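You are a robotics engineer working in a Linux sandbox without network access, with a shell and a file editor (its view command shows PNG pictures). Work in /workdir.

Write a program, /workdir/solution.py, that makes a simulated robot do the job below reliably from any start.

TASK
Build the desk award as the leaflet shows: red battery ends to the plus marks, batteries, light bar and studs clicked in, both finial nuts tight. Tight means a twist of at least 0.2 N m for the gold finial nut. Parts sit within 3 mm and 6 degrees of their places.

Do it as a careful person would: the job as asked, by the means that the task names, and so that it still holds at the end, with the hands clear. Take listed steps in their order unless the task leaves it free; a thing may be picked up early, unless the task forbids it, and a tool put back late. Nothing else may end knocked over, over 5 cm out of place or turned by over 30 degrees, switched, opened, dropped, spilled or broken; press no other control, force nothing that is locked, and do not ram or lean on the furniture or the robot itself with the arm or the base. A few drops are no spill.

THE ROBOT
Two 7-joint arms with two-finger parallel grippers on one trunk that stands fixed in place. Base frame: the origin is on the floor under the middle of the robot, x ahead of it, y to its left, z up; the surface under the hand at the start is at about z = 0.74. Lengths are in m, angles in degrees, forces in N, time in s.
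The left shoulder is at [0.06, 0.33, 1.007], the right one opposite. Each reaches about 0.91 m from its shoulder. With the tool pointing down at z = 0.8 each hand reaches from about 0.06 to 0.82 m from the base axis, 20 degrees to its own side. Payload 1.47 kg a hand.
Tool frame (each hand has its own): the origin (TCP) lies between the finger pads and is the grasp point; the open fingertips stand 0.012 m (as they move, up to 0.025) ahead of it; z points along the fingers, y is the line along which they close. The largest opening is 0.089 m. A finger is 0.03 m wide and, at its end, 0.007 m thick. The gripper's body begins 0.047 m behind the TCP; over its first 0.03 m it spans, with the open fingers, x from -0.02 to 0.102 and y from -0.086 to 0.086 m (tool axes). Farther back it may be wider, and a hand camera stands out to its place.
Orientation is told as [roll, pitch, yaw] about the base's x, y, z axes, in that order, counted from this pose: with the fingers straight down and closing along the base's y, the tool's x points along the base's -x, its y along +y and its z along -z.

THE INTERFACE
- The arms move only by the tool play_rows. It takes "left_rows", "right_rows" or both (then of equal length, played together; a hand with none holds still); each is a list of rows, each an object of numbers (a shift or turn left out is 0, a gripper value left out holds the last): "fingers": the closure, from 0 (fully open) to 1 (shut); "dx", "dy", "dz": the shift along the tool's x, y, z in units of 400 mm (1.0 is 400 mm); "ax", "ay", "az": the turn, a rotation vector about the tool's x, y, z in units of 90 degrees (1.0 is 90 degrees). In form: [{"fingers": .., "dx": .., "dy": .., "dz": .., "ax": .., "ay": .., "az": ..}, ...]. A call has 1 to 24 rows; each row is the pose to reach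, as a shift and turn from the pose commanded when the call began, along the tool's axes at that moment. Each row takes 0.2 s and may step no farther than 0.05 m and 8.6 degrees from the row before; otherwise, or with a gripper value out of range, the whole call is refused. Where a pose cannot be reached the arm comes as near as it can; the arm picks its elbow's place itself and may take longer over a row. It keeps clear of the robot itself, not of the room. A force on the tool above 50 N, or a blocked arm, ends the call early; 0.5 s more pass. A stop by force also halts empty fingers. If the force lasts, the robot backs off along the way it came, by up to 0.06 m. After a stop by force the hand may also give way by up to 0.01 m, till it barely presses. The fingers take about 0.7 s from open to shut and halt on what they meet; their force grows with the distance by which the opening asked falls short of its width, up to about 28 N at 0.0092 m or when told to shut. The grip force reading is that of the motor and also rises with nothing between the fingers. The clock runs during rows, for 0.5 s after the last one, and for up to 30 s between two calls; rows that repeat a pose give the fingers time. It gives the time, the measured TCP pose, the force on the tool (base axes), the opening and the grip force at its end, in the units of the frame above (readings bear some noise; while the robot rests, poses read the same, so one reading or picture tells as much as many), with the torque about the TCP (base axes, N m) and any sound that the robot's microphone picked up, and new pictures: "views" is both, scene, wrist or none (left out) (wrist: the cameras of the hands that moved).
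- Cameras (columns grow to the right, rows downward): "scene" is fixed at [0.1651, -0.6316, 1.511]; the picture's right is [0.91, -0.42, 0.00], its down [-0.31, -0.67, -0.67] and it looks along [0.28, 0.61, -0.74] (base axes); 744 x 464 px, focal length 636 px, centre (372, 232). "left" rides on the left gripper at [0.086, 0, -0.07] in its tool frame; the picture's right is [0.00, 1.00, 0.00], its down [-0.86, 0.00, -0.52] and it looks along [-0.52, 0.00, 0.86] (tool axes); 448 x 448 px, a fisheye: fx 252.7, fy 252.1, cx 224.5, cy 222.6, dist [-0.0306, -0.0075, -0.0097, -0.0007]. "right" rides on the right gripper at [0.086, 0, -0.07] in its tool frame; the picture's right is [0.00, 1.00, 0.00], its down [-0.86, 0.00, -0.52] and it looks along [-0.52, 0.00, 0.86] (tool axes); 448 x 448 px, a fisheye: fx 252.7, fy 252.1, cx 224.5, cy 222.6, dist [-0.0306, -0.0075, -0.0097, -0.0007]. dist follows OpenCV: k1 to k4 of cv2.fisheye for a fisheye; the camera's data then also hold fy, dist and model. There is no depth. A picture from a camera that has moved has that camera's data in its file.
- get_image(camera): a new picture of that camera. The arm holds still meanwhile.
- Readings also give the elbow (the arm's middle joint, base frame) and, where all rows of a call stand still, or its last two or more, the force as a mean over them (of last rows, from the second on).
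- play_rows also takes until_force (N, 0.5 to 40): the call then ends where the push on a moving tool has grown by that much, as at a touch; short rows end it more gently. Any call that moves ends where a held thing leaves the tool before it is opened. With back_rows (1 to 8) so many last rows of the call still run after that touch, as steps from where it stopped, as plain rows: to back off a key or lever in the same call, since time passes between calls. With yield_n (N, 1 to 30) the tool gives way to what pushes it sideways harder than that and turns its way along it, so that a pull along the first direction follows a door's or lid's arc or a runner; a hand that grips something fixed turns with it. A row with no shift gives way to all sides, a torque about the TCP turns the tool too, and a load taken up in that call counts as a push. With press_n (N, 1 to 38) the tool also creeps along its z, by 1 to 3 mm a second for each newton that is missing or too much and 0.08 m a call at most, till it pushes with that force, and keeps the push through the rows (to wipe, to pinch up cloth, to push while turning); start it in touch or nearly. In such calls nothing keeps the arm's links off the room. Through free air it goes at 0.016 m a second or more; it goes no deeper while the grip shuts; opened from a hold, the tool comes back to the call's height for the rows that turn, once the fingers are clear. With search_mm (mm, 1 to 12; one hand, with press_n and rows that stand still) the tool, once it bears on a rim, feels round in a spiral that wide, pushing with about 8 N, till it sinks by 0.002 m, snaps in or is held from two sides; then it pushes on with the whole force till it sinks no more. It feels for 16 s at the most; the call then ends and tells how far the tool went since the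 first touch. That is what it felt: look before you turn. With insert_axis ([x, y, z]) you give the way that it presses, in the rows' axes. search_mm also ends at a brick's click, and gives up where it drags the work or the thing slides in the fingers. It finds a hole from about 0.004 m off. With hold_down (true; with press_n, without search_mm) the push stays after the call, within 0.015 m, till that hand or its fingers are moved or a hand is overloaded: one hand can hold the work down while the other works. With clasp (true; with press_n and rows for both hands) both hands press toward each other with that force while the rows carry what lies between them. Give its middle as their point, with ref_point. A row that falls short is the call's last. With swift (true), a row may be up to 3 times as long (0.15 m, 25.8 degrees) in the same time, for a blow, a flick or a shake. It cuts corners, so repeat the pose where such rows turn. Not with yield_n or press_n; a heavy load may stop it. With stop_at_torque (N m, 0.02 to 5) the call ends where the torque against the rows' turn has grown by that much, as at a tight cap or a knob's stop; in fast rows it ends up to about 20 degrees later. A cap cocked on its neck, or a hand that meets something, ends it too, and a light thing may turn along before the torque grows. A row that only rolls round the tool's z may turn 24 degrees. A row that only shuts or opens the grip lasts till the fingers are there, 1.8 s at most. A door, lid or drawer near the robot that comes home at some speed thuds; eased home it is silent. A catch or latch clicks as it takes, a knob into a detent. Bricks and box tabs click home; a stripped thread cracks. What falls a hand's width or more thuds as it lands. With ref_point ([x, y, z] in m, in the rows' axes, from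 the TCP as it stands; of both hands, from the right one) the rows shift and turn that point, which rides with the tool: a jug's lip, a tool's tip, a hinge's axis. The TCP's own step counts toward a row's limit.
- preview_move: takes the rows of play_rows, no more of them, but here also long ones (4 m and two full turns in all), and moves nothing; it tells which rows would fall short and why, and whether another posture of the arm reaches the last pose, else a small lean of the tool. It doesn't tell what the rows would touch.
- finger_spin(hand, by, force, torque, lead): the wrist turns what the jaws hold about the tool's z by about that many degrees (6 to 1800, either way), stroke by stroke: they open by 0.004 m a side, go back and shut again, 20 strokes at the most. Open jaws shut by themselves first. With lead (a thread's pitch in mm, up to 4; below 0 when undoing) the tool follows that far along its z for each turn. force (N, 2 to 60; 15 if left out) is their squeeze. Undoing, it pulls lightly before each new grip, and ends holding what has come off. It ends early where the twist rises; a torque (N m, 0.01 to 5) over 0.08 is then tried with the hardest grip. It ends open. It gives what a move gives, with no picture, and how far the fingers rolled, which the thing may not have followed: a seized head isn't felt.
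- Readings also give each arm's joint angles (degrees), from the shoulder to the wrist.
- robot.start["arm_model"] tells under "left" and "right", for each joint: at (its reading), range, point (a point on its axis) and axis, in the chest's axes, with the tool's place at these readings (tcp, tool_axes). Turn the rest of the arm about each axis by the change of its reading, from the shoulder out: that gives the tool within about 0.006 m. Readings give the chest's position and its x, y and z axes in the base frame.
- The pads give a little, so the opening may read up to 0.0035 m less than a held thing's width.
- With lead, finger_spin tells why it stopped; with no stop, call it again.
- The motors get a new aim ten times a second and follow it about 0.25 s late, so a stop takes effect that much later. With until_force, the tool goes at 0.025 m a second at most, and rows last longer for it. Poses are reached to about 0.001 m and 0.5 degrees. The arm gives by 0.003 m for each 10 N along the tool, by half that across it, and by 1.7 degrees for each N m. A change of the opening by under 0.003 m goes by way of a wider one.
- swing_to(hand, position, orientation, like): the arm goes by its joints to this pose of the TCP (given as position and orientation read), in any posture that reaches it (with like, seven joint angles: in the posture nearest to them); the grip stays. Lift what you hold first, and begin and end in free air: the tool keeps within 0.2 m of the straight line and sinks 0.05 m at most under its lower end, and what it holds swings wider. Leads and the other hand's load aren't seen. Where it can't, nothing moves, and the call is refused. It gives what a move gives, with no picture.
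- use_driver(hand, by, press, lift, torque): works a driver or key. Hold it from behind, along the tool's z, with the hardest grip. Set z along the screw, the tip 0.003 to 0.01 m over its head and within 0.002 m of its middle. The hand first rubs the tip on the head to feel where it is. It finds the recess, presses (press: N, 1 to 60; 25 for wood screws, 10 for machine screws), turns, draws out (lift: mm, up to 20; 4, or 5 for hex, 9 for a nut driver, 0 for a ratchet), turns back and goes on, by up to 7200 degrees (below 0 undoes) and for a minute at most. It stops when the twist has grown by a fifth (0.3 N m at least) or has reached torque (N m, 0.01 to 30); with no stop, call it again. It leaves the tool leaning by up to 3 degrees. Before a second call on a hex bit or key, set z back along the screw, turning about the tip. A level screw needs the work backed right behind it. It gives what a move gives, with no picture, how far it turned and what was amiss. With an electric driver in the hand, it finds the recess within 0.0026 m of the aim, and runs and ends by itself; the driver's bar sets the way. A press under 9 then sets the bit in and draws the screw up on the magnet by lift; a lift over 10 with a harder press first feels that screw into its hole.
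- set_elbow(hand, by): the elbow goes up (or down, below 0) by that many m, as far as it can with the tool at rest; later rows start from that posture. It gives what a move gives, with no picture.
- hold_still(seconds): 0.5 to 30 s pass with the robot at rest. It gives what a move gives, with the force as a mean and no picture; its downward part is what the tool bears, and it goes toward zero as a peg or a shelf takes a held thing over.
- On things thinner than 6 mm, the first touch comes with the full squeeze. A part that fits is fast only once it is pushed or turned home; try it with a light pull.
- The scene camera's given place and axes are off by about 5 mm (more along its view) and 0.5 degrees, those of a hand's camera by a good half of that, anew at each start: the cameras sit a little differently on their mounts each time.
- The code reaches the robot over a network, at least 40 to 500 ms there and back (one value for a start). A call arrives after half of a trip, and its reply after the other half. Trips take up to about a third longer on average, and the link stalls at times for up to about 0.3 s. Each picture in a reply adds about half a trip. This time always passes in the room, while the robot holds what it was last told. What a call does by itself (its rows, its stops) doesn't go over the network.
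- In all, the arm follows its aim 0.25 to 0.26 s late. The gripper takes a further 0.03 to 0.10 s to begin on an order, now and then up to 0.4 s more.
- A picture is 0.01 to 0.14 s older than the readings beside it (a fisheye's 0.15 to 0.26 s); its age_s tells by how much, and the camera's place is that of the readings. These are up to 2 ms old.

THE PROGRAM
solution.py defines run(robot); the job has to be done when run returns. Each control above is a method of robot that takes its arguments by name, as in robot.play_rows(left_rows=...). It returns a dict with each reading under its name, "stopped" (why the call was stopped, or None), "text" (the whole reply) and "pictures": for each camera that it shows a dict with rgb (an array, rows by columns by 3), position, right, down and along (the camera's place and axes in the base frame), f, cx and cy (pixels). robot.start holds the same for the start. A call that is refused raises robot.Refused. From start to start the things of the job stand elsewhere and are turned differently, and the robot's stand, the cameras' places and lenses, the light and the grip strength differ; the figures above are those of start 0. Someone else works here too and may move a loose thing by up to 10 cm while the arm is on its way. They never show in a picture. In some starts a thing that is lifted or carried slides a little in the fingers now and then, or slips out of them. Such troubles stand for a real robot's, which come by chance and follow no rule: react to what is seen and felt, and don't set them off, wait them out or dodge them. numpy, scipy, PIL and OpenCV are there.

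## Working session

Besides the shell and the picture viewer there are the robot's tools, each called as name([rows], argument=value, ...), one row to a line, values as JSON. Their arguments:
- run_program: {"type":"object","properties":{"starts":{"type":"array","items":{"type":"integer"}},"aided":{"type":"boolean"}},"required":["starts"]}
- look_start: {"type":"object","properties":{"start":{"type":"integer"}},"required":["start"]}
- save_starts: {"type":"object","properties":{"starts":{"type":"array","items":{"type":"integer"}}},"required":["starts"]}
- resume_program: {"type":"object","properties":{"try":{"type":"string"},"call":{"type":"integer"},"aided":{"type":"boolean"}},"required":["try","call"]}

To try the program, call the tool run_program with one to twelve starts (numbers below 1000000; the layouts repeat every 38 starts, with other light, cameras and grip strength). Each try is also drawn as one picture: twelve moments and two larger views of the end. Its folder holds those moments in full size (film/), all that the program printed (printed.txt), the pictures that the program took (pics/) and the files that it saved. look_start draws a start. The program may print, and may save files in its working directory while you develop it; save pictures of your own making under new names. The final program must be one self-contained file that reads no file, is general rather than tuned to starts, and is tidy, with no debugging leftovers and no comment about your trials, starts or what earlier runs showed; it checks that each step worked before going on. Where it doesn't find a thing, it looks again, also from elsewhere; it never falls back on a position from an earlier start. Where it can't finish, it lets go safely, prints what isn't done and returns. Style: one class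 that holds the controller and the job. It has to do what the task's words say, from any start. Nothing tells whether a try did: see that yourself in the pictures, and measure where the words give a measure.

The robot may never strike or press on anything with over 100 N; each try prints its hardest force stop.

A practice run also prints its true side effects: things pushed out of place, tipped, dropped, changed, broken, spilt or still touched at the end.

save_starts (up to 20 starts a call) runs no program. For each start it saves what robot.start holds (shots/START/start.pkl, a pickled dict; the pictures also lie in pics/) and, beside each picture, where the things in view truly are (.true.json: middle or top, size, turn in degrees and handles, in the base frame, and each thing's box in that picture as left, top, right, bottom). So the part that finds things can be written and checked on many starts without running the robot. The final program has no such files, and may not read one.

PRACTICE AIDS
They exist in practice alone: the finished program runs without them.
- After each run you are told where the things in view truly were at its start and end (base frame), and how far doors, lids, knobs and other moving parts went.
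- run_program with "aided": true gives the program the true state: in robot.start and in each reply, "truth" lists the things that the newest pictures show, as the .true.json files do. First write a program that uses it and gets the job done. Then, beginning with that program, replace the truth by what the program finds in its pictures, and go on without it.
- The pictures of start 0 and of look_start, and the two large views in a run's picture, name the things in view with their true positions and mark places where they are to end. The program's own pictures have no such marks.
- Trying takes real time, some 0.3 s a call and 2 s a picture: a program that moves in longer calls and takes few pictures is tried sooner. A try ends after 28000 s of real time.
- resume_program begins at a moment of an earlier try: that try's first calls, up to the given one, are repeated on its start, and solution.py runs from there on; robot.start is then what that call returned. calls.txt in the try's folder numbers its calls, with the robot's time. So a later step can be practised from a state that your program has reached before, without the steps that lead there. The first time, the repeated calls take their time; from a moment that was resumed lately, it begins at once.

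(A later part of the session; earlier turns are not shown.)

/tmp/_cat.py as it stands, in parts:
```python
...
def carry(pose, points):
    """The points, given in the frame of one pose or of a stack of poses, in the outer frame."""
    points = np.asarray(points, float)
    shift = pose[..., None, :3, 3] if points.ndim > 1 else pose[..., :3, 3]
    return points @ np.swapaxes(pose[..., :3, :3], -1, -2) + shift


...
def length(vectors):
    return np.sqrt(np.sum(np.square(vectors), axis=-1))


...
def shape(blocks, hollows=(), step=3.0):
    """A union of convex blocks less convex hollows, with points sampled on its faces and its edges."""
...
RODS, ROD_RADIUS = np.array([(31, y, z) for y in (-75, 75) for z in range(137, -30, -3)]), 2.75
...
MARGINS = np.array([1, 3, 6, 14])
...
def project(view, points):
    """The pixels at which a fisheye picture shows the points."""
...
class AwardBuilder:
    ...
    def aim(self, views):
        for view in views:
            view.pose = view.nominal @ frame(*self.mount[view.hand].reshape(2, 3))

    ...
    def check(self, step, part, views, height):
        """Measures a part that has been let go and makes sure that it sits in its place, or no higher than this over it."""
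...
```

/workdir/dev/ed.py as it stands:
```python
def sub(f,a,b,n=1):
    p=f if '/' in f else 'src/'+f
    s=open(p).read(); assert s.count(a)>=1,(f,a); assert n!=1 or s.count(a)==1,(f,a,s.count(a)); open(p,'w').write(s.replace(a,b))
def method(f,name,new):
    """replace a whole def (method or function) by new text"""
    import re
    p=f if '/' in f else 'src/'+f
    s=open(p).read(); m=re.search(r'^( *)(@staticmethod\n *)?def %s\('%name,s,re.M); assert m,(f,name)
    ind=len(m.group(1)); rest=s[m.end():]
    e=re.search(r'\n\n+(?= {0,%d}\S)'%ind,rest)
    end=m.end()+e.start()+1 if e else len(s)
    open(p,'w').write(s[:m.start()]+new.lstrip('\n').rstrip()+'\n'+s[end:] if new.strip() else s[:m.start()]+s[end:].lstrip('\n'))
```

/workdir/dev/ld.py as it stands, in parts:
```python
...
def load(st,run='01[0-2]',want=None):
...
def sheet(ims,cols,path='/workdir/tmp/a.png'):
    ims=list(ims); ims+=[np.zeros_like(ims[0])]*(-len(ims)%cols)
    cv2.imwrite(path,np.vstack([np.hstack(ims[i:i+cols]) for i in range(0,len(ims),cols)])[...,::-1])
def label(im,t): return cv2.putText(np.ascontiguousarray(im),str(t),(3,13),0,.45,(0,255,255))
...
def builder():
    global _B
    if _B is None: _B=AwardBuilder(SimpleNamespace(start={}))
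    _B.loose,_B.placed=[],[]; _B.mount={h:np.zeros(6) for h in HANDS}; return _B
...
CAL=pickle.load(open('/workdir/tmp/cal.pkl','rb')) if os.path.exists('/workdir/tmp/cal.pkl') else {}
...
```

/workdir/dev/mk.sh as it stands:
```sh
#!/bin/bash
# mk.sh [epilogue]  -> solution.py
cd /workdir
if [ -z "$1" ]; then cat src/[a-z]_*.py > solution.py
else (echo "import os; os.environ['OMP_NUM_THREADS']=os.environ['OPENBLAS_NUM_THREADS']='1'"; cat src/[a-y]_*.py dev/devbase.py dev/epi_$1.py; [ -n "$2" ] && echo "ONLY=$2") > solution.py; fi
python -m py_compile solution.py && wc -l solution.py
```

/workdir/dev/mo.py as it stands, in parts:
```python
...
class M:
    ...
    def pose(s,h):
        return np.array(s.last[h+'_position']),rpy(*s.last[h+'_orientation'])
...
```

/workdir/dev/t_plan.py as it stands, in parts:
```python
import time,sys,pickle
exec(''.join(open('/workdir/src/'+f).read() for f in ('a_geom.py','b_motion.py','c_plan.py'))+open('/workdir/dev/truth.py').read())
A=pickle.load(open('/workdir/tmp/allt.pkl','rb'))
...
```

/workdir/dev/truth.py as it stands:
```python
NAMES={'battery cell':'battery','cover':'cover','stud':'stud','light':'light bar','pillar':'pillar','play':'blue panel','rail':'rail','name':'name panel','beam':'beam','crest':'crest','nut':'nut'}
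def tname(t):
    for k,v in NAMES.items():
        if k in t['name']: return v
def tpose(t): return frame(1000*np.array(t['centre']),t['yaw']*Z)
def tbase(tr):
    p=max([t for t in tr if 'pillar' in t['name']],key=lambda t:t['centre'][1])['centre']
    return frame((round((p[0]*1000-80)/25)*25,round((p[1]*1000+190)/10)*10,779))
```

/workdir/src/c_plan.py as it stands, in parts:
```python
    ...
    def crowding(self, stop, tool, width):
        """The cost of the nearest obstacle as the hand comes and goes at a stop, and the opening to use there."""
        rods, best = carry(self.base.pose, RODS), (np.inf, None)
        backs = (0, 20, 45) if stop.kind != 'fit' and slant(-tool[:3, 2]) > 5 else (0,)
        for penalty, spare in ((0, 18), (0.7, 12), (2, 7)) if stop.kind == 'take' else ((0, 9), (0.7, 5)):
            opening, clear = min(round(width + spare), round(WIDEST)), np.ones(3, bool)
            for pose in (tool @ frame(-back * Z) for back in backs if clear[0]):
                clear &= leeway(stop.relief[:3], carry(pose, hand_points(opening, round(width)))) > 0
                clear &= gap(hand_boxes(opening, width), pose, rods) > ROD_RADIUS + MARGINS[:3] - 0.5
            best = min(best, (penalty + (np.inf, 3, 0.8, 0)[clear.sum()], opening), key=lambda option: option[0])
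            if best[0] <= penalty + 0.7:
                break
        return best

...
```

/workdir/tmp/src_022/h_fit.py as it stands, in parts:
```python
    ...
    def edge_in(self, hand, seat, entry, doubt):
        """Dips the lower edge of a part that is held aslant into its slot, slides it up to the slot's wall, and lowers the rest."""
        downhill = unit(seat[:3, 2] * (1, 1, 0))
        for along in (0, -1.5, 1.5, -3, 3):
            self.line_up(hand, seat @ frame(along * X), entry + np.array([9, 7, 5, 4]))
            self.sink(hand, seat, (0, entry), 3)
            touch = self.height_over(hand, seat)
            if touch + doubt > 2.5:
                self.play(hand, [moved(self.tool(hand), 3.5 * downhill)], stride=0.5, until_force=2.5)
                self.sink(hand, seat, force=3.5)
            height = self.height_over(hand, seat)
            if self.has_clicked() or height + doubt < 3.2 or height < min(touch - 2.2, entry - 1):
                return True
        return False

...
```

```bash
cd /workdir && python - <<'E'
exec(open('dev/ed.py').read())
sub('c_plan.py',"> ROD_RADIUS + MARGINS[:3] - 0.5","> ROD_RADIUS + 1 + MARGINS[:3]")
E
cat dev/rep.sh dev/step.sh dev/chk.py; dev/rep.sh 022 8 | cut -c1-170; python dev/chk.py 022
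```

```text
#!/bin/bash
# rep.sh run : one-screen report
cd /workdir
for d in $(ls -d runs/$1_start* | sort -t t -k3 -n); do s=${d##*start}; echo "== $s (L$((s%38))) $(tail -1 $d/log.txt | cut -c1-80) | $(grep -v Setback $d/printed.txt | tail -1 | cut -c1-110)"
awk '/^STEP/{st=$2" "$3} /SETBACK|pop|thud|crack|MISSING|reach.*\(row|relay/{n++; if(n<='${2:-6}') print "   ["st"]" substr($0,1,130)} END{if(n>'${2:-6}') print "   ... "n" in all"}' $d/log.txt; done
#!/bin/bash
# step.sh run start name [lines]
awk -v n="$3" '/^STEP/{on=index($0,"STEP " n)==1} on' /workdir/runs/$1_start$2/log.txt | head -${4:-40} | cut -c1-${5:-170}
import glob,re,sys,collections,numpy as np
A=collections.defaultdict(list);H=collections.defaultdict(list)
for r in sys.argv[1].split(','):
  for d in glob.glob('/workdir/runs/%s_start*'%r):
    for blk in open(d+'/log.txt').read().split('STEP ')[1:]:
        name=re.match(r'[a-z ]+',blk).group().strip(); h=None
        for l in blk.split('\n'):
            m=re.match(r'  (sink|press)[^\[]*\[([^\]]*)\]',l)
            if m: h=float(m.group(2).split(',')[2])
            m=re.match(r'  check \[([^\]]*)\] \[([^\]]*)\].*TRUE\[([^\]]*)\]',l)
            if m:
                e,t=(np.array(eval(m.group(k))) for k in (1,3))
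                if np.abs(t).max()<9: A[name].append([*(e-t),e[2],t[2],np.abs(eval(m.group(2))[:2]).max()]); H[name]+=[h] if h is not None else []
for n,a in A.items():
    a=np.array(a); print('%-11s n%3d err mean'%(n,len(a)),a[:,:3].mean(0).round(1),'sd',a[:,:3].std(0).round(1),'est z top',np.sort(a[:,3])[-3:],'true z top',np.sort(a[:,4])[-2:],'tilt',np.sort(a[:,5])[-2:],'held h top',np.sort(H[n])[-4:])
== 190 (L0) END 17 t1493 c508 v153 cpu79 | The award is built.
   [battery 57]  plan left relay 2.8 [421.0,-56.0,756.0] > [292.0,28.0,756.0] lean [0.0,0.0] head [24.0,-90.0] grip [21.0,0.0,21.0] [32, 23]
   [battery -57]  plan right relay 1.8 [254.0,-168.0,747.0] > [362.0,-168.0,756.0] lean [3.0,15.0] head [6.0,30.0] grip [0.0,-6.0,21.0] [68, 59]
   [battery -57]  SETBACK the battery does not sit in its place t444 c169 v46
   [stud -50]  SETBACK the stud is not between the fingers t605 c240 v72
== 198 (L8) END 17 t1395 c443 v141 cpu70 | The award is built.
   [nut -75]  plan right relay 3.4 [355.0,-162.0,763.0] > [348.0,0.0,763.0] lean [15.0,15.0] head [86.0,60.0] grip [1.0,0.0,18.0] [44, 36]
== 200 (L10) END 17 t1510 c529 v157 cpu77 | The award is built.
   [battery -57]  plan right relay 3.0 [202.0,-325.0,748.0] > [292.0,-322.0,756.0] lean [28.0,15.0] head [15.0,-0.0] grip [0.0,8.0,21.0] [68, 59]
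   [stud 0]  MISSING ['stud']
   [nut -75]  plan right relay 3.2 [200.0,-186.0,759.0] > [306.0,0.0,763.0] lean [10.0,30.0] head [11.0,90.0] grip [-0.0,0.0,17.0] [44, 36]
== 202 (L12) END 17 t1361 c529 v158 cpu80 | The award is built.
   [battery 57]  plan right relay 3.1 [483.0,-62.0,756.0] > [488.0,-98.0,756.0] lean [0.0,0.0] head [18.0,30.0] grip [14.0,0.0,21.0] [21, 23]
   [battery -57]  plan right relay 1.8 [284.0,-299.0,747.0] > [404.0,-336.0,747.0] lean [15.0,15.0] head [89.0,-0.0] grip [0.0,2.0,20.0] [68, 59]
   [name panel]  plan left relay 33.7 [243.0,356.0,746.0] > [348.0,266.0,755.0] lean [27.0,30.0] head [78.0,-0.0] grip [-33.0,-26.0,0.0] [33, 30]
== 203 (L13) END 17 t1349 c469 v145 cpu71 | The award is built.
   [stud -50]  SETBACK the stud is not between the fingers t412 c175 v61
   [beam 0]  MISSING ['beam']
== 205 (L15) END 17 t1353 c520 v149 cpu76 | The award is built.
   [battery 57]   >> 88 stopped in row 12 (right hand): the held thing left the tool thud
   [battery 57]  SETBACK stopped in row 12 (right hand): the held thing left the tool; the commanded pose is now the measured one t226 c88 v28
   [battery -57]  plan left relay 7.6 [318.0,-111.0,756.0] > [418.0,-84.0,756.0] lean [16.0,15.0] head [26.0,-150.0] grip [9.0,0.0,25.0] [32, 23]
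== 206 (L16) END 17 t1388 c485 v147 cpu72 | The award is built.
   [battery -57]  plan right relay 0.1 [327.0,-242.0,756.0] > [530.0,-252.0,756.0] lean [0.0,0.0] head [-13.0,30.0] grip [0.0,0.0,19.0] [68, 59]
   [rail 0]   >> 330 w 5 (left hand): the force on the tool changed by as much as was asked pop
   [nut -75]  plan right relay 5.2 [428.0,-256.0,763.0] > [404.0,-112.0,763.0] lean [15.0,15.0] head [93.0,30.0] grip [-5.0,0.0,16.0] [44, 36]
== 207 (L17) END 17 t1451 c561 v153 cpu73 | The award is built.
   [battery -57]  plan right relay 0.2 [434.0,-245.0,756.0] > [348.0,-294.0,756.0] lean [6.0,0.0] head [-28.0,30.0] grip [0.0,0.0,19.0] [68, 59]
   [rail 0]  MISSING ['rail']
   [rail 0]  plan left relay 1.0 [529.0,255.0,756.0] > [376.0,196.0,756.0] lean [0.0,0.0] head [-89.0,-30.0] grip [-44.0,0.0,21.0] [34, 25]
== 208 (L18) END 6 t5513 c2066 v995 cpu455 | Stopped: no way is seen to take the stud. Not done: stud, light bar, pillar, pillar, blue panel, rail, name pa
   [battery 0]  SETBACK stopped in row 7 (right hand): the held thing left the tool; the commanded pose is now the measured one t157 c47 v19
   [cover 0]  SETBACK stopped in row 10 (left hand): the held thing left the tool; the commanded pose is now the measured one t377 c160 v48
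   [cover 0]  MISSING ['cover']
   [cover 0]  MISSING ['cover']
   [cover 0]  SETBACK the fingers have not closed on the cover t486 c202 v64
   [cover 0]  SETBACK the fingers have not closed on the cover t526 c219 v69
   [cover 0]  MISSING ['cover', 'name panel']
   [cover 0]  MISSING ['name panel']
   ... 240 in all
== 210 (L20) END 17 t1217 c440 v141 cpu70 | The award is built.
   [battery -57]  plan right relay 1.5 [258.0,-348.0,747.0] > [348.0,-392.0,747.0] lean [18.0,0.0] head [63.0,-0.0] grip [0.0,0.0,21.0] [68, 59]
== 214 (L24) END 17 t1226 c447 v148 cpu69 | The award is built.
   [battery -57]  SETBACK the battery is not between the fingers t232 c89 v33
   [name panel]  plan left relay 11.2 [670.0,-0.0,760.0] > [572.0,420.0,750.0] lean [45.0,45.0] head [-96.0,60.0] grip [-53.0,0.0,20.0] [24, 15]
== 215 (L25) END 17 t1459 c470 v142 cpu71 | The award is built.
   [nut -75]  plan right relay 3.9 [435.0,-161.0,763.0] > [404.0,-84.0,763.0] lean [15.0,15.0] head [89.0,30.0] grip [-5.0,0.0,19.0] [44, 36]
battery     n 41 err mean [0.2 0.  0.3] sd [0.9 0.7 0.8] est z top [2.1 2.6 3. ] true z top [2.5 3.6] tilt [2. 3.] held h top [  3.8   3.8 801.1 801.1]
cover       n 12 err mean [-0.2  0.2  0.1] sd [0.7 0.9 0.4] est z top [-0.1  0.   0.4] true z top [-0.4  0.5] tilt [1. 1.] held h top [-0.4 -0.3 -0.2  0.8]
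stud        n 35 err mean [ 0.2 -0.   0.1] sd [0.8 1.2 0.3] est z top [1.1 1.1 1.2] true z top [0.6 0.6] tilt [2. 2.] held h top [0.9 0.9 1.2 1.4]
pillar      n 22 err mean [ 0.2 -0.2  0.3] sd [0.8 0.8 0.2] est z top [0.7 0.7 1. ] true z top [0. 0.] tilt [0. 1.] held h top [0.5 0.6 0.9 1.1]
blue panel  n 11 err mean [-0.2 -0.4  0.6] sd [0.7 0.9 0.4] est z top [1.5 1.6 1.6] true z top [0.5 0.5] tilt [1. 2.] held h top [1.  1.  1.1 1.4]
rail        n 12 err mean [-0.4  0.1  0.2] sd [0.7 1.3 0.5] est z top [1.  1.  1.2] true z top [0.5 0.5] tilt [1. 1.] held h top [0.9 1.4 1.4 4. ]
name panel  n 11 err mean [-0.2 -0.3  0.9] sd [0.9 1.  0.8] est z top [1.1 1.7 1.7] true z top [-0.5 -0.5] tilt [2. 2.] held h top [0.7 0.8 0.9 1.2]
beam        n 11 err mean [-0.  -0.1  0.5] sd [1.1 0.9 0.3] est z top [0.7 0.9 1. ] true z top [-0.  0.] tilt [1. 2.] held h top [0.3 0.4 0.4 4.5]
crest       n 11 err mean [ 0.2 -0.2  0.6] sd [1.2 0.9 0.6] est z top [0.7 0.7 0.8] true z top [0.5 0.5] tilt [1. 1.] held h top [0.4 0.4 0.7 0.8]
nut         n 22 err mean [ 0.1 -0.4  0.4] sd [1.2 1.  0.4] est z top [0.9 1.1 1.3] true z top [0. 0.] tilt [1. 1.] held h top [6.5 6.5 6.7 6.7]
```

```bash
cd /workdir && dev/step.sh 022 190 "battery -57" 40; echo; dev/step.sh 022 190 "stud -50" 20; echo; dev/step.sh 022 206 "rail" 40; echo;  dev/step.sh 022 205 "battery 57" 14; for s in 190 198 200 202 203 205 206 207 210 214 215; do echo $s $(grep -c "check.*TRUE" runs/022_start$s/log.txt) $(grep -c "check" runs/022_start$s/log.txt) $(dev/step.sh 022 $s "light bar" 60 | grep -c sink); done
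```

```text
STEP battery -57 t285 c114 v34 cpu44
  re battery d[0.4,-1.4,-0.0] y-84 t90 s0.93 f0.62 err[-1.1,-2.3,0.0] ty-84,0 v36
  plan right relay 1.8 [254.0,-168.0,747.0] > [362.0,-168.0,756.0] lean [3.0,15.0] head [6.0,30.0] grip [0.0,-6.0,21.0] [68, 59]
  held w49.8 [0.1,0.0,-0.7] t308 c123 v37
  gauge [-0.4,-0.3,-0.0] err[-1.6,0.1,-0.2] ty-60,8 v37
  sink [-0.3,0.9,1.2] F [-1.0,0.0,1.0] c127
  re battery d[0.4,-0.8,-1.2] y-59 t0 s0.85 f0.57 err[0.1,-0.9,0.1] ty-60,0 v40
  plan right fit 1.9 [362.0,-168.0,756.0] > [448.0,73.0,769.0] lean [8.0,10.0] head [121.0,90.0] grip [-3.0,0.0,21.0] [32, 23]
  held w13.9 [0.1,0.0,0.0] t333 c135 v41
  gauge [-0.2,-0.4,1.8] err[-1.5,-0.2,-1.3] ty-90,6 v41
  sink [1.2,0.4,13.4] F [-0.0,0.0,2.0] c141
  press 12  [1.9,1.3,9.5] F [-1.0,-2.0,10.0] M [0.14,-0.02] c142
   >> 143 row 7 (right hand): it sank and bears again, or is held from two sides
  press 10 {'search_mm': 3} [0.4,-0.7,3.8] F [0.0,-2.0,2.0] M [-0.02,-0.05] c143
  sink [0.4,-0.7,3.8] F [1.0,0.0,1.0] c144
  press 12  [0.6,-0.6,3.6] F [-4.0,-6.0,12.0] M [-0.2,0.03] c145
   >> 146 row 7 (right hand): it sank and bears again, or is held from two sides
  press 10 {'search_mm': 4} [-0.0,-0.6,4.0] F [1.0,-0.0,1.0] M [-0.1,0.02] c146
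  sink [-0.0,-0.5,4.0] F [1.0,1.0,0.0] c147
  press 12  [0.3,-0.4,3.6] F [-3.0,-4.0,12.0] M [-0.21,0.02] c148
  press 10 {'search_mm': 5} [0.4,-0.6,3.9] F [6.0,3.0,6.0] M [-0.09,-0.08] c149
  sink [0.4,-0.6,4.0] F [-0.0,0.0,1.0] c150
  press 12  [0.6,-0.5,3.8] F [-4.0,-4.0,11.0] M [-0.21,0.06] c151
  gauge [-1.1,-2.2,9.0] err[-0.3,-0.2,0.9] ty-89,10 v42
  sink [0.9,-1.1,6.2] F [2.0,0.0,-2.0] c158
  press 12  [0.9,-0.8,5.9] F [-3.0,-6.0,11.0] M [-0.04,0.12] c159
   >> 160 row 7 (right hand): it sank and bears again, or is held from two sides snap
  press 10 {'search_mm': 3} [-0.3,-0.1,3.5] F [0.0,-0.0,2.0] M [0.02,0.1] c160
  sink [-0.3,-0.1,3.5] F [1.0,-0.0,0.0] c161
  press 12  [-0.3,0.0,3.5] F [-4.0,-5.0,12.0] M [-0.04,0.25] c162
  press 10 {'search_mm': 4} [-0.9,-1.2,3.8] F [10.0,-10.0,9.0] M [-0.01,-0.05] c163
  sink [-0.9,-1.2,3.8] F [2.0,0.0,-0.0] c164
  press 12  [-0.8,-1.1,3.8] F [-3.0,-4.0,12.0] M [-0.01,0.28] c165
  check [0.0,-1.0,3.0] [0.0,-0.0,-0.0] f0.65 s0.89 TRUE[-0.1,0.0,2.5] y-89 t3 v46
  SETBACK the battery does not sit in its place t444 c169 v46
  re battery d[-1.0,1.0,-0.2] y-89 t4 s0.88 f0.78 err[-0.9,-0.0,0.3] ty-89,3 v48
  check [0.0,0.7,0.1] [-0.0,0.0,0.0] f0.73 s0.93 TRUE[-0.1,0.0,2.5] y-89 t3 v48

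STEP stud -50 t588 c233 v69 cpu56
  re stud d[0.7,-0.0,0.1] y106 t0 s0.74 f0.96 err[-0.1,-0.2,0.6] ty-111,0 v71
  plan right fit 9.5 [534.0,-19.0,755.0] > [448.0,80.0,796.0] lean [15.0,15.0] head [97.0,117.0] grip [-0.0,1.0,24.0] [42, 33]
  SETBACK the stud is not between the fingers t605 c240 v72
  re stud d[0.0,0.1,-0.0] y176 t0 s0.75 f0.97 err[-0.1,-0.1,0.6] ty-111,0 v74
  plan right fit 11.0 [534.0,-19.0,755.0] > [448.0,80.0,796.0] lean [15.0,15.0] head [96.0,117.0] grip [-0.0,1.0,24.0] [42, 33]
  held w23.8 [-1.0,0.0,-0.6] t627 c250 v75
  gauge [-0.6,-0.9,2.0] err[-0.4,-0.2,-0.4] ty-89,0 v75
   >> 256  7 (right hand): the force on the tool changed by as much as was asked snap
  sink [0.5,-0.5,1.4] F [-0.0,-0.0,-0.0] c256
  press 10  [0.6,-0.4,1.4] F [-4.0,-4.0,10.0] M [-0.02,0.11] c257
  check [-0.3,0.2,1.1] [0.0,0.0,0.0] f0.85 s0.78 TRUE[-0.1,1.0,0.5] y-89 t0 v79

STEP rail 0 t724 c313 v99 cpu59
  re rail d[-1.2,0.7,-0.1] y91 t0 s0.92 f0.71 err[-0.8,2.2,0.5] ty92,0 v101
  plan left fit 1.4 [482.0,208.0,756.0] > [556.0,-69.0,865.0] lean [0.0,0.0] head [-88.0,-90.0] grip [-20.0,0.0,21.0] [34, 25]
  held w15.7 [-0.2,0.0,-0.4] t739 c320 v102
  gauge [0.6,-0.1,-2.5] err[-1.7,-0.5,-0.3] ty90,0 v102
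  sink [0.1,-0.7,3.4] F [-0.0,-0.0,1.0] c327
  sink [0.0,-0.7,3.4] F [1.0,-0.0,2.0] c328
  press 6  [0.5,-0.9,2.4] F [-0.0,1.0,5.0] M [0.31,0.01] c329
   >> 330 w 5 (left hand): the force on the tool changed by as much as was asked pop
  sink [0.3,-0.8,1.4] F [-1.0,0.0,1.0] c330
  check [-0.3,0.6,0.8] [-0.0,0.0,0.0] f0.61 s0.96 TRUE[0.7,-1.4,-0.5] y90 t0 v106
   >> 338 w 6 (left hand): the force on the tool changed by as much as was asked snap
  check [-0.6,0.1,-0.3] [0.0,-0.0,-0.0] f0.74 s0.85 TRUE[0.7,-1.4,0.5] y90 t0 v108

STEP battery 57 t195 c71 v25 cpu40
  re battery d[-0.3,-0.5,0.0] y87 t0 s0.85 f0.70 err[-0.6,-0.5,0.0] ty88,0 v27
  plan right fit 4.8 [393.0,-144.0,756.0] > [399.0,138.0,769.0] lean [6.0,12.0] head [-92.0,90.0] grip [0.0,0.0,21.0] [26, 19]
  held w13.9 [-0.5,0.0,-0.3] t221 c85 v28
   >> 88 stopped in row 12 (right hand): the held thing left the tool thud
  SETBACK stopped in row 12 (right hand): the held thing left the tool; the commanded pose is now the measured one t226 c88 v28
  over [416.0,-46.0,906.0] ['battery'] t231 c91 v28
  found battery [422.0,-74.0,756.0] y132 t0 s0.88 f0.86
  re battery d[0.6,-0.3,-0.0] y132 t0 s0.85 f0.94 err[-0.3,-0.5,0.0] ty132,88 v33
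  plan right fit 4.6 [423.0,-74.0,756.0] > [399.0,138.0,769.0] lean [0.0,12.0] head [-48.0,90.0] grip [0.0,0.0,21.0] [32, 19]
  held w14.1 [-0.1,0.0,-0.7] t264 c106 v34
  gauge [0.1,0.1,-0.1] err[0.2,-0.3,-0.0] ty-90,99 v34
  sink [0.3,1.3,11.3] F [1.0,-1.0,-0.0] c113
  press 12  [1.3,2.7,9.5] F [-1.0,-1.0,10.0] M [0.22,-0.04] c114
190 17 19 2
198 16 18 4
200 16 18 9
202 16 18 4
203 16 18 1
205 17 19 2
206 17 19 2
207 17 19 11
210 16 18 4
214 17 19 2
215 16 18 11
```

```bash
cd /workdir && for s in 200 207 215 198 203; do dev/step.sh 022 $s "light bar" 40 150 | grep -v "  re \|held w"; done
```

```text
STEP light bar 0 t531 c212 v74 cpu55
  plan right offer 5.7 [192.0,-35.0,748.0] > [420.0,0.0,1000.0] lean [0.0,45.0] head [83.0,0.0] grip [-38.0,-21.0,0.0] [34, 25]
  gauge [-0.2,1.8,-2.2]  v77
  passed w15.2 [-0.8,0.0,-1.3] > [278.0,182.0,757.0] grip [38.0,0.0,21.0] t581 c233 v79
  gauge [0.1,0.1,-0.2]  v79
  sink [0.4,-0.2,0.8] F [0.0,0.0,1.0] c237
  plan left fit 2.6 [279.0,182.0,757.0] > [456.0,-20.0,781.0] lean [0.0,6.0] head [-30.0,-90.0] grip [18.0,0.0,27.0] [33, 20]
  gauge [-0.0,-0.0,-0.1]  v83
  sink [0.5,-0.2,6.9] F [0.0,1.0,0.0] c255
  sink [-3.3,-0.2,7.1] F [-1.0,1.0,0.0] c257
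  sink [0.2,1.0,5.5] F [0.0,0.0,1.0] c262
  sink [-1.0,1.1,5.9] F [-0.0,0.0,0.0] c264
  sink [0.4,-0.9,6.6] F [-0.0,-0.0,0.0] c269
  sink [-1.2,-1.3,6.3] F [3.0,0.0,1.0] c271
  sink [-0.5,2.1,4.5] F [-0.0,-0.0,0.0] c276
  sink [-0.4,2.3,1.6] F [1.0,-1.0,0.0] c278
  check [0.1,1.9,1.7] [0.0,-2.0,0.0] f0.80 s0.91  v87
   >> 285 w 6 (left hand): the force on the tool changed by as much as was asked snap
  check [0.2,1.9,0.0] [0.0,-0.0,0.0] f0.91 s0.99  v89
STEP light bar 0 t462 c208 v71 cpu51
  plan right fit 2.0 [270.0,-79.0,757.0] > [507.0,-21.0,781.0] lean [0.0,6.0] head [88.0,90.0] grip [18.0,0.0,27.0] [33, 24]
  gauge [-0.0,-0.1,-0.1]  v74
  sink [0.0,0.6,6.5] F [-0.0,0.0,1.0] c223
  sink [1.4,1.6,7.2] F [-0.0,-1.0,-0.0] c225
  sink [0.6,-3.0,7.6] F [-1.0,1.0,0.0] c230
  sink [3.0,-2.3,7.5] F [-0.0,-0.0,1.0] c232
  sink [0.8,0.8,7.0] F [-0.0,-0.0,1.0] c237
  sink [4.0,1.2,7.2] F [-0.0,0.0,0.0] c239
  sink [-0.4,-2.9,7.4] F [-1.0,-1.0,1.0] c244
  sink [3.5,-2.1,7.2] F [0.0,0.0,1.0] c246
  sink [0.6,2.0,6.8] F [-0.0,1.0,-1.0] c251
  sink [3.2,2.1,7.2] F [-1.0,0.0,1.0] c253
  gauge [-0.1,-0.1,-0.0]  v75
  sink [-0.6,0.3,1.9] F [-2.0,0.0,1.0] c260
  check [0.6,1.2,2.0] [-0.0,1.0,0.0] f0.92 s0.94  v79
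   >> 269  6 (right hand): the force on the tool changed by as much as was asked snap
  check [0.4,0.4,0.7] [-0.0,-1.0,0.0] f0.89 s0.96  v81
STEP light bar 0 t471 c174 v65 cpu49
  plan left fit 2.8 [394.0,8.0,757.0] > [606.0,29.0,781.0] lean [0.0,6.0] head [-115.0,-90.0] grip [18.0,0.0,27.0] [33, 20]
  gauge [0.0,-0.1,-0.3]  v68
  sink [1.0,0.6,6.5] F [-0.0,0.0,1.0] c195
  sink [-2.4,0.7,6.4] F [1.0,-0.0,0.0] c197
  sink [0.0,1.9,7.1] F [0.0,-0.0,0.0] c202
  sink [-3.7,2.1,7.3] F [-1.0,1.0,-0.0] c204
  sink [0.8,-1.3,6.5] F [-0.0,0.0,1.0] c209
  sink [-3.6,-1.2,6.8] F [-1.0,-0.0,1.0] c211
  sink [-1.2,4.0,7.0] F [0.0,-0.0,0.0] c216
  sink [-4.0,3.7,6.8] F [-0.0,0.0,1.0] c218
  sink [1.8,-3.1,6.6] F [-1.0,-0.0,1.0] c223
  sink [-2.8,-3.4,6.5] F [1.0,1.0,0.0] c225
  gauge [-0.0,-0.1,-0.1]  v69
  sink [-1.1,-0.0,1.3] F [0.0,-0.0,2.0] c232
  check [-1.4,-0.3,1.7] [0.0,-0.0,-0.0] f0.87 s0.90  v73
   >> 241 w 6 (left hand): the force on the tool changed by as much as was asked snap
  check [-0.4,-0.1,0.8] [-0.0,-0.0,0.0] f0.95 s0.99  v75
STEP light bar 0 t475 c178 v65 cpu48
  plan left fit 2.5 [496.0,212.0,757.0] > [507.0,30.0,781.0] lean [0.0,6.0] head [-123.0,-90.0] grip [18.0,0.0,27.0] [33, 24]
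  gauge [-0.1,-0.0,0.1]  v68
  sink [-0.7,0.0,5.7] F [-1.0,0.0,0.0] c193
  sink [-2.0,1.0,5.6] F [3.0,0.0,-0.0] c195
  sink [-0.6,0.9,4.9] F [-0.0,1.0,1.0] c200
  sink [-1.4,0.7,1.3] F [-1.0,-1.0,2.0] c202
  check [-0.6,0.5,1.4] [0.0,-0.0,-0.0] f0.82 s0.87  v72
   >> 209 w 5 (left hand): the force on the tool changed by as much as was asked snap
  check [0.6,0.4,0.8] [-0.0,-1.0,0.0] f0.95 s0.98  v74
STEP light bar 0 t459 c198 v68 cpu50
  plan left fit 2.8 [395.0,31.0,757.0] > [606.0,31.0,781.0] lean [0.0,6.0] head [-90.0,-90.0] grip [18.0,0.0,27.0] [33, 20]
  reach short [1.0,1.0,0.0] F [1.0,1.0,0.0] c208
  gauge [-0.2,-0.2,-0.1]  v71
  sink [-0.9,0.3,1.3] F [-1.0,0.0,2.0] c215
  check [-0.2,0.1,1.1] [0.0,-2.0,-0.0] f0.80 s0.95  v75
   >> 224 w 5 (left hand): the force on the tool changed by as much as was asked snap
  check [0.1,-0.2,0.4] [-0.0,-1.0,0.0] f0.92 s0.99  v77
```

```bash
cd /workdir && python - <<'E'
exec(open('dev/ed.py').read())
sub('h_fit.py',"for along in (0, -1.5, 1.5, -3, 3):","for along in (0, -1, 1, 0, -2, 2, -3, 3):")
E
```

```text
(no output)
```

View /workdir/start0/pics/000_scene.png

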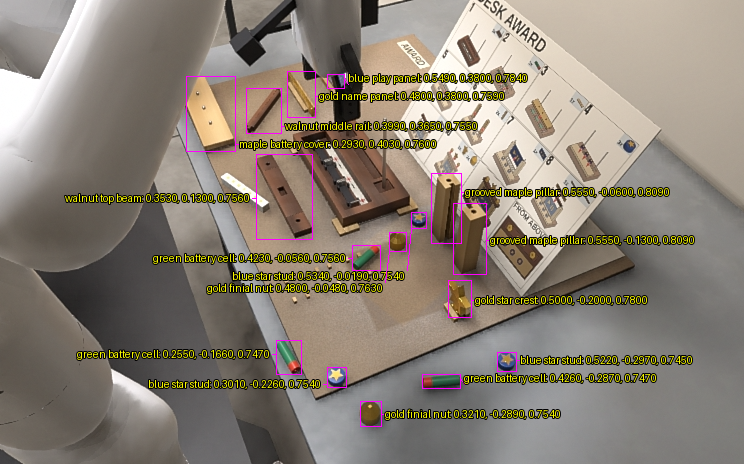

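```bash
cd /workdir && cat > dev/t_plus.py <<'E'
exec(open('/workdir/dev/ld.py').read())
ims=[]
for st in range(38,76):
    b=builder(); V=load(st,want=lambda d:d['tag'].startswith('base')); b.base.pose,b.mount=CAL[st][0].copy(),dict(CAL[st][1]); b.aim(V)
    g=np.stack(np.meshgrid(np.arange(-16,0,.4)[::-1],np.arange(-90,90,.4)[::-1],[-16.5],indexing='ij'),-1)[:,:,0]
    P=carry(b.base.pose,g.reshape(-1,3)); c=P.mean(0)
    v=min(V,key=lambda v:length(v.pose[:3,3]-c)+3*abs((v.pose[:3,3]-c)[0]+25)+length(project(v,c)-v.centre)*.3)
    px=project(v,P).reshape(*g.shape[:2],2).astype(np.float32)
    im=cv2.remap(v.rgb,px[...,0],px[...,1],cv2.INTER_CUBIC).astype(float); im=(im*230/np.percentile(im,90)).clip(0,255).astype(np.uint8)
    ims.append(np.pad(label(im,st%38),((0,4),(0,6),(0,0))))
sheet(ims,3)
E
timeout 500 python dev/t_plus.py
```

```text
(no output)
```

View /workdir/tmp/a.png

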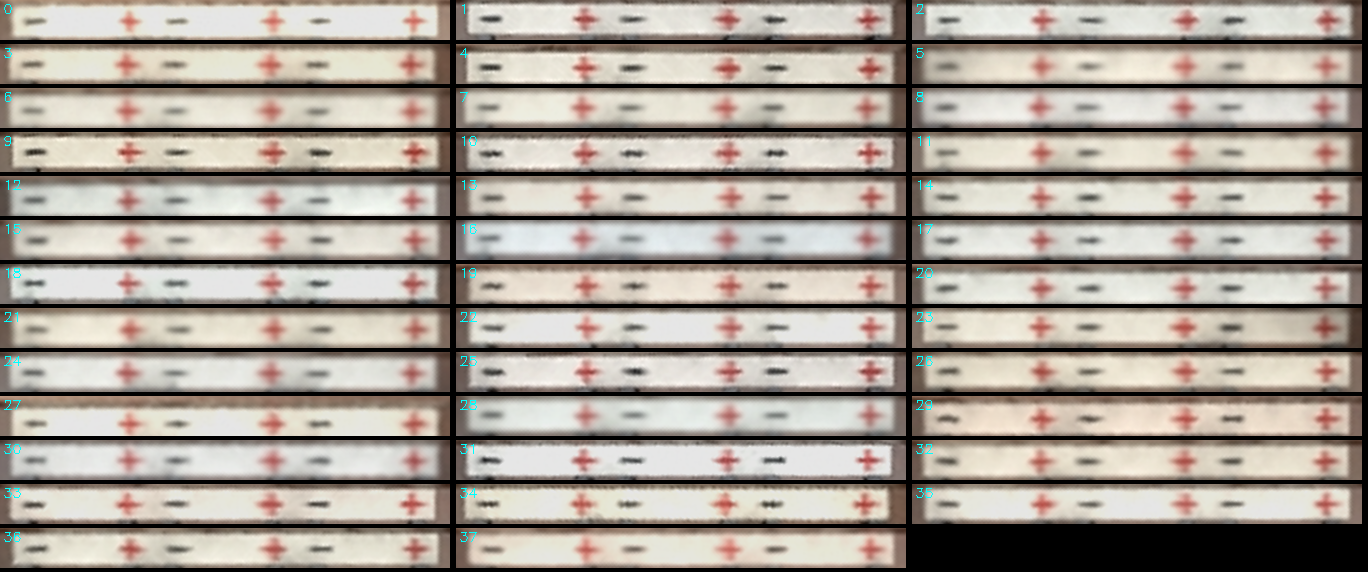

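```bash
cd /workdir && dev/mk.sh job
```

```text
1878 solution.py
```

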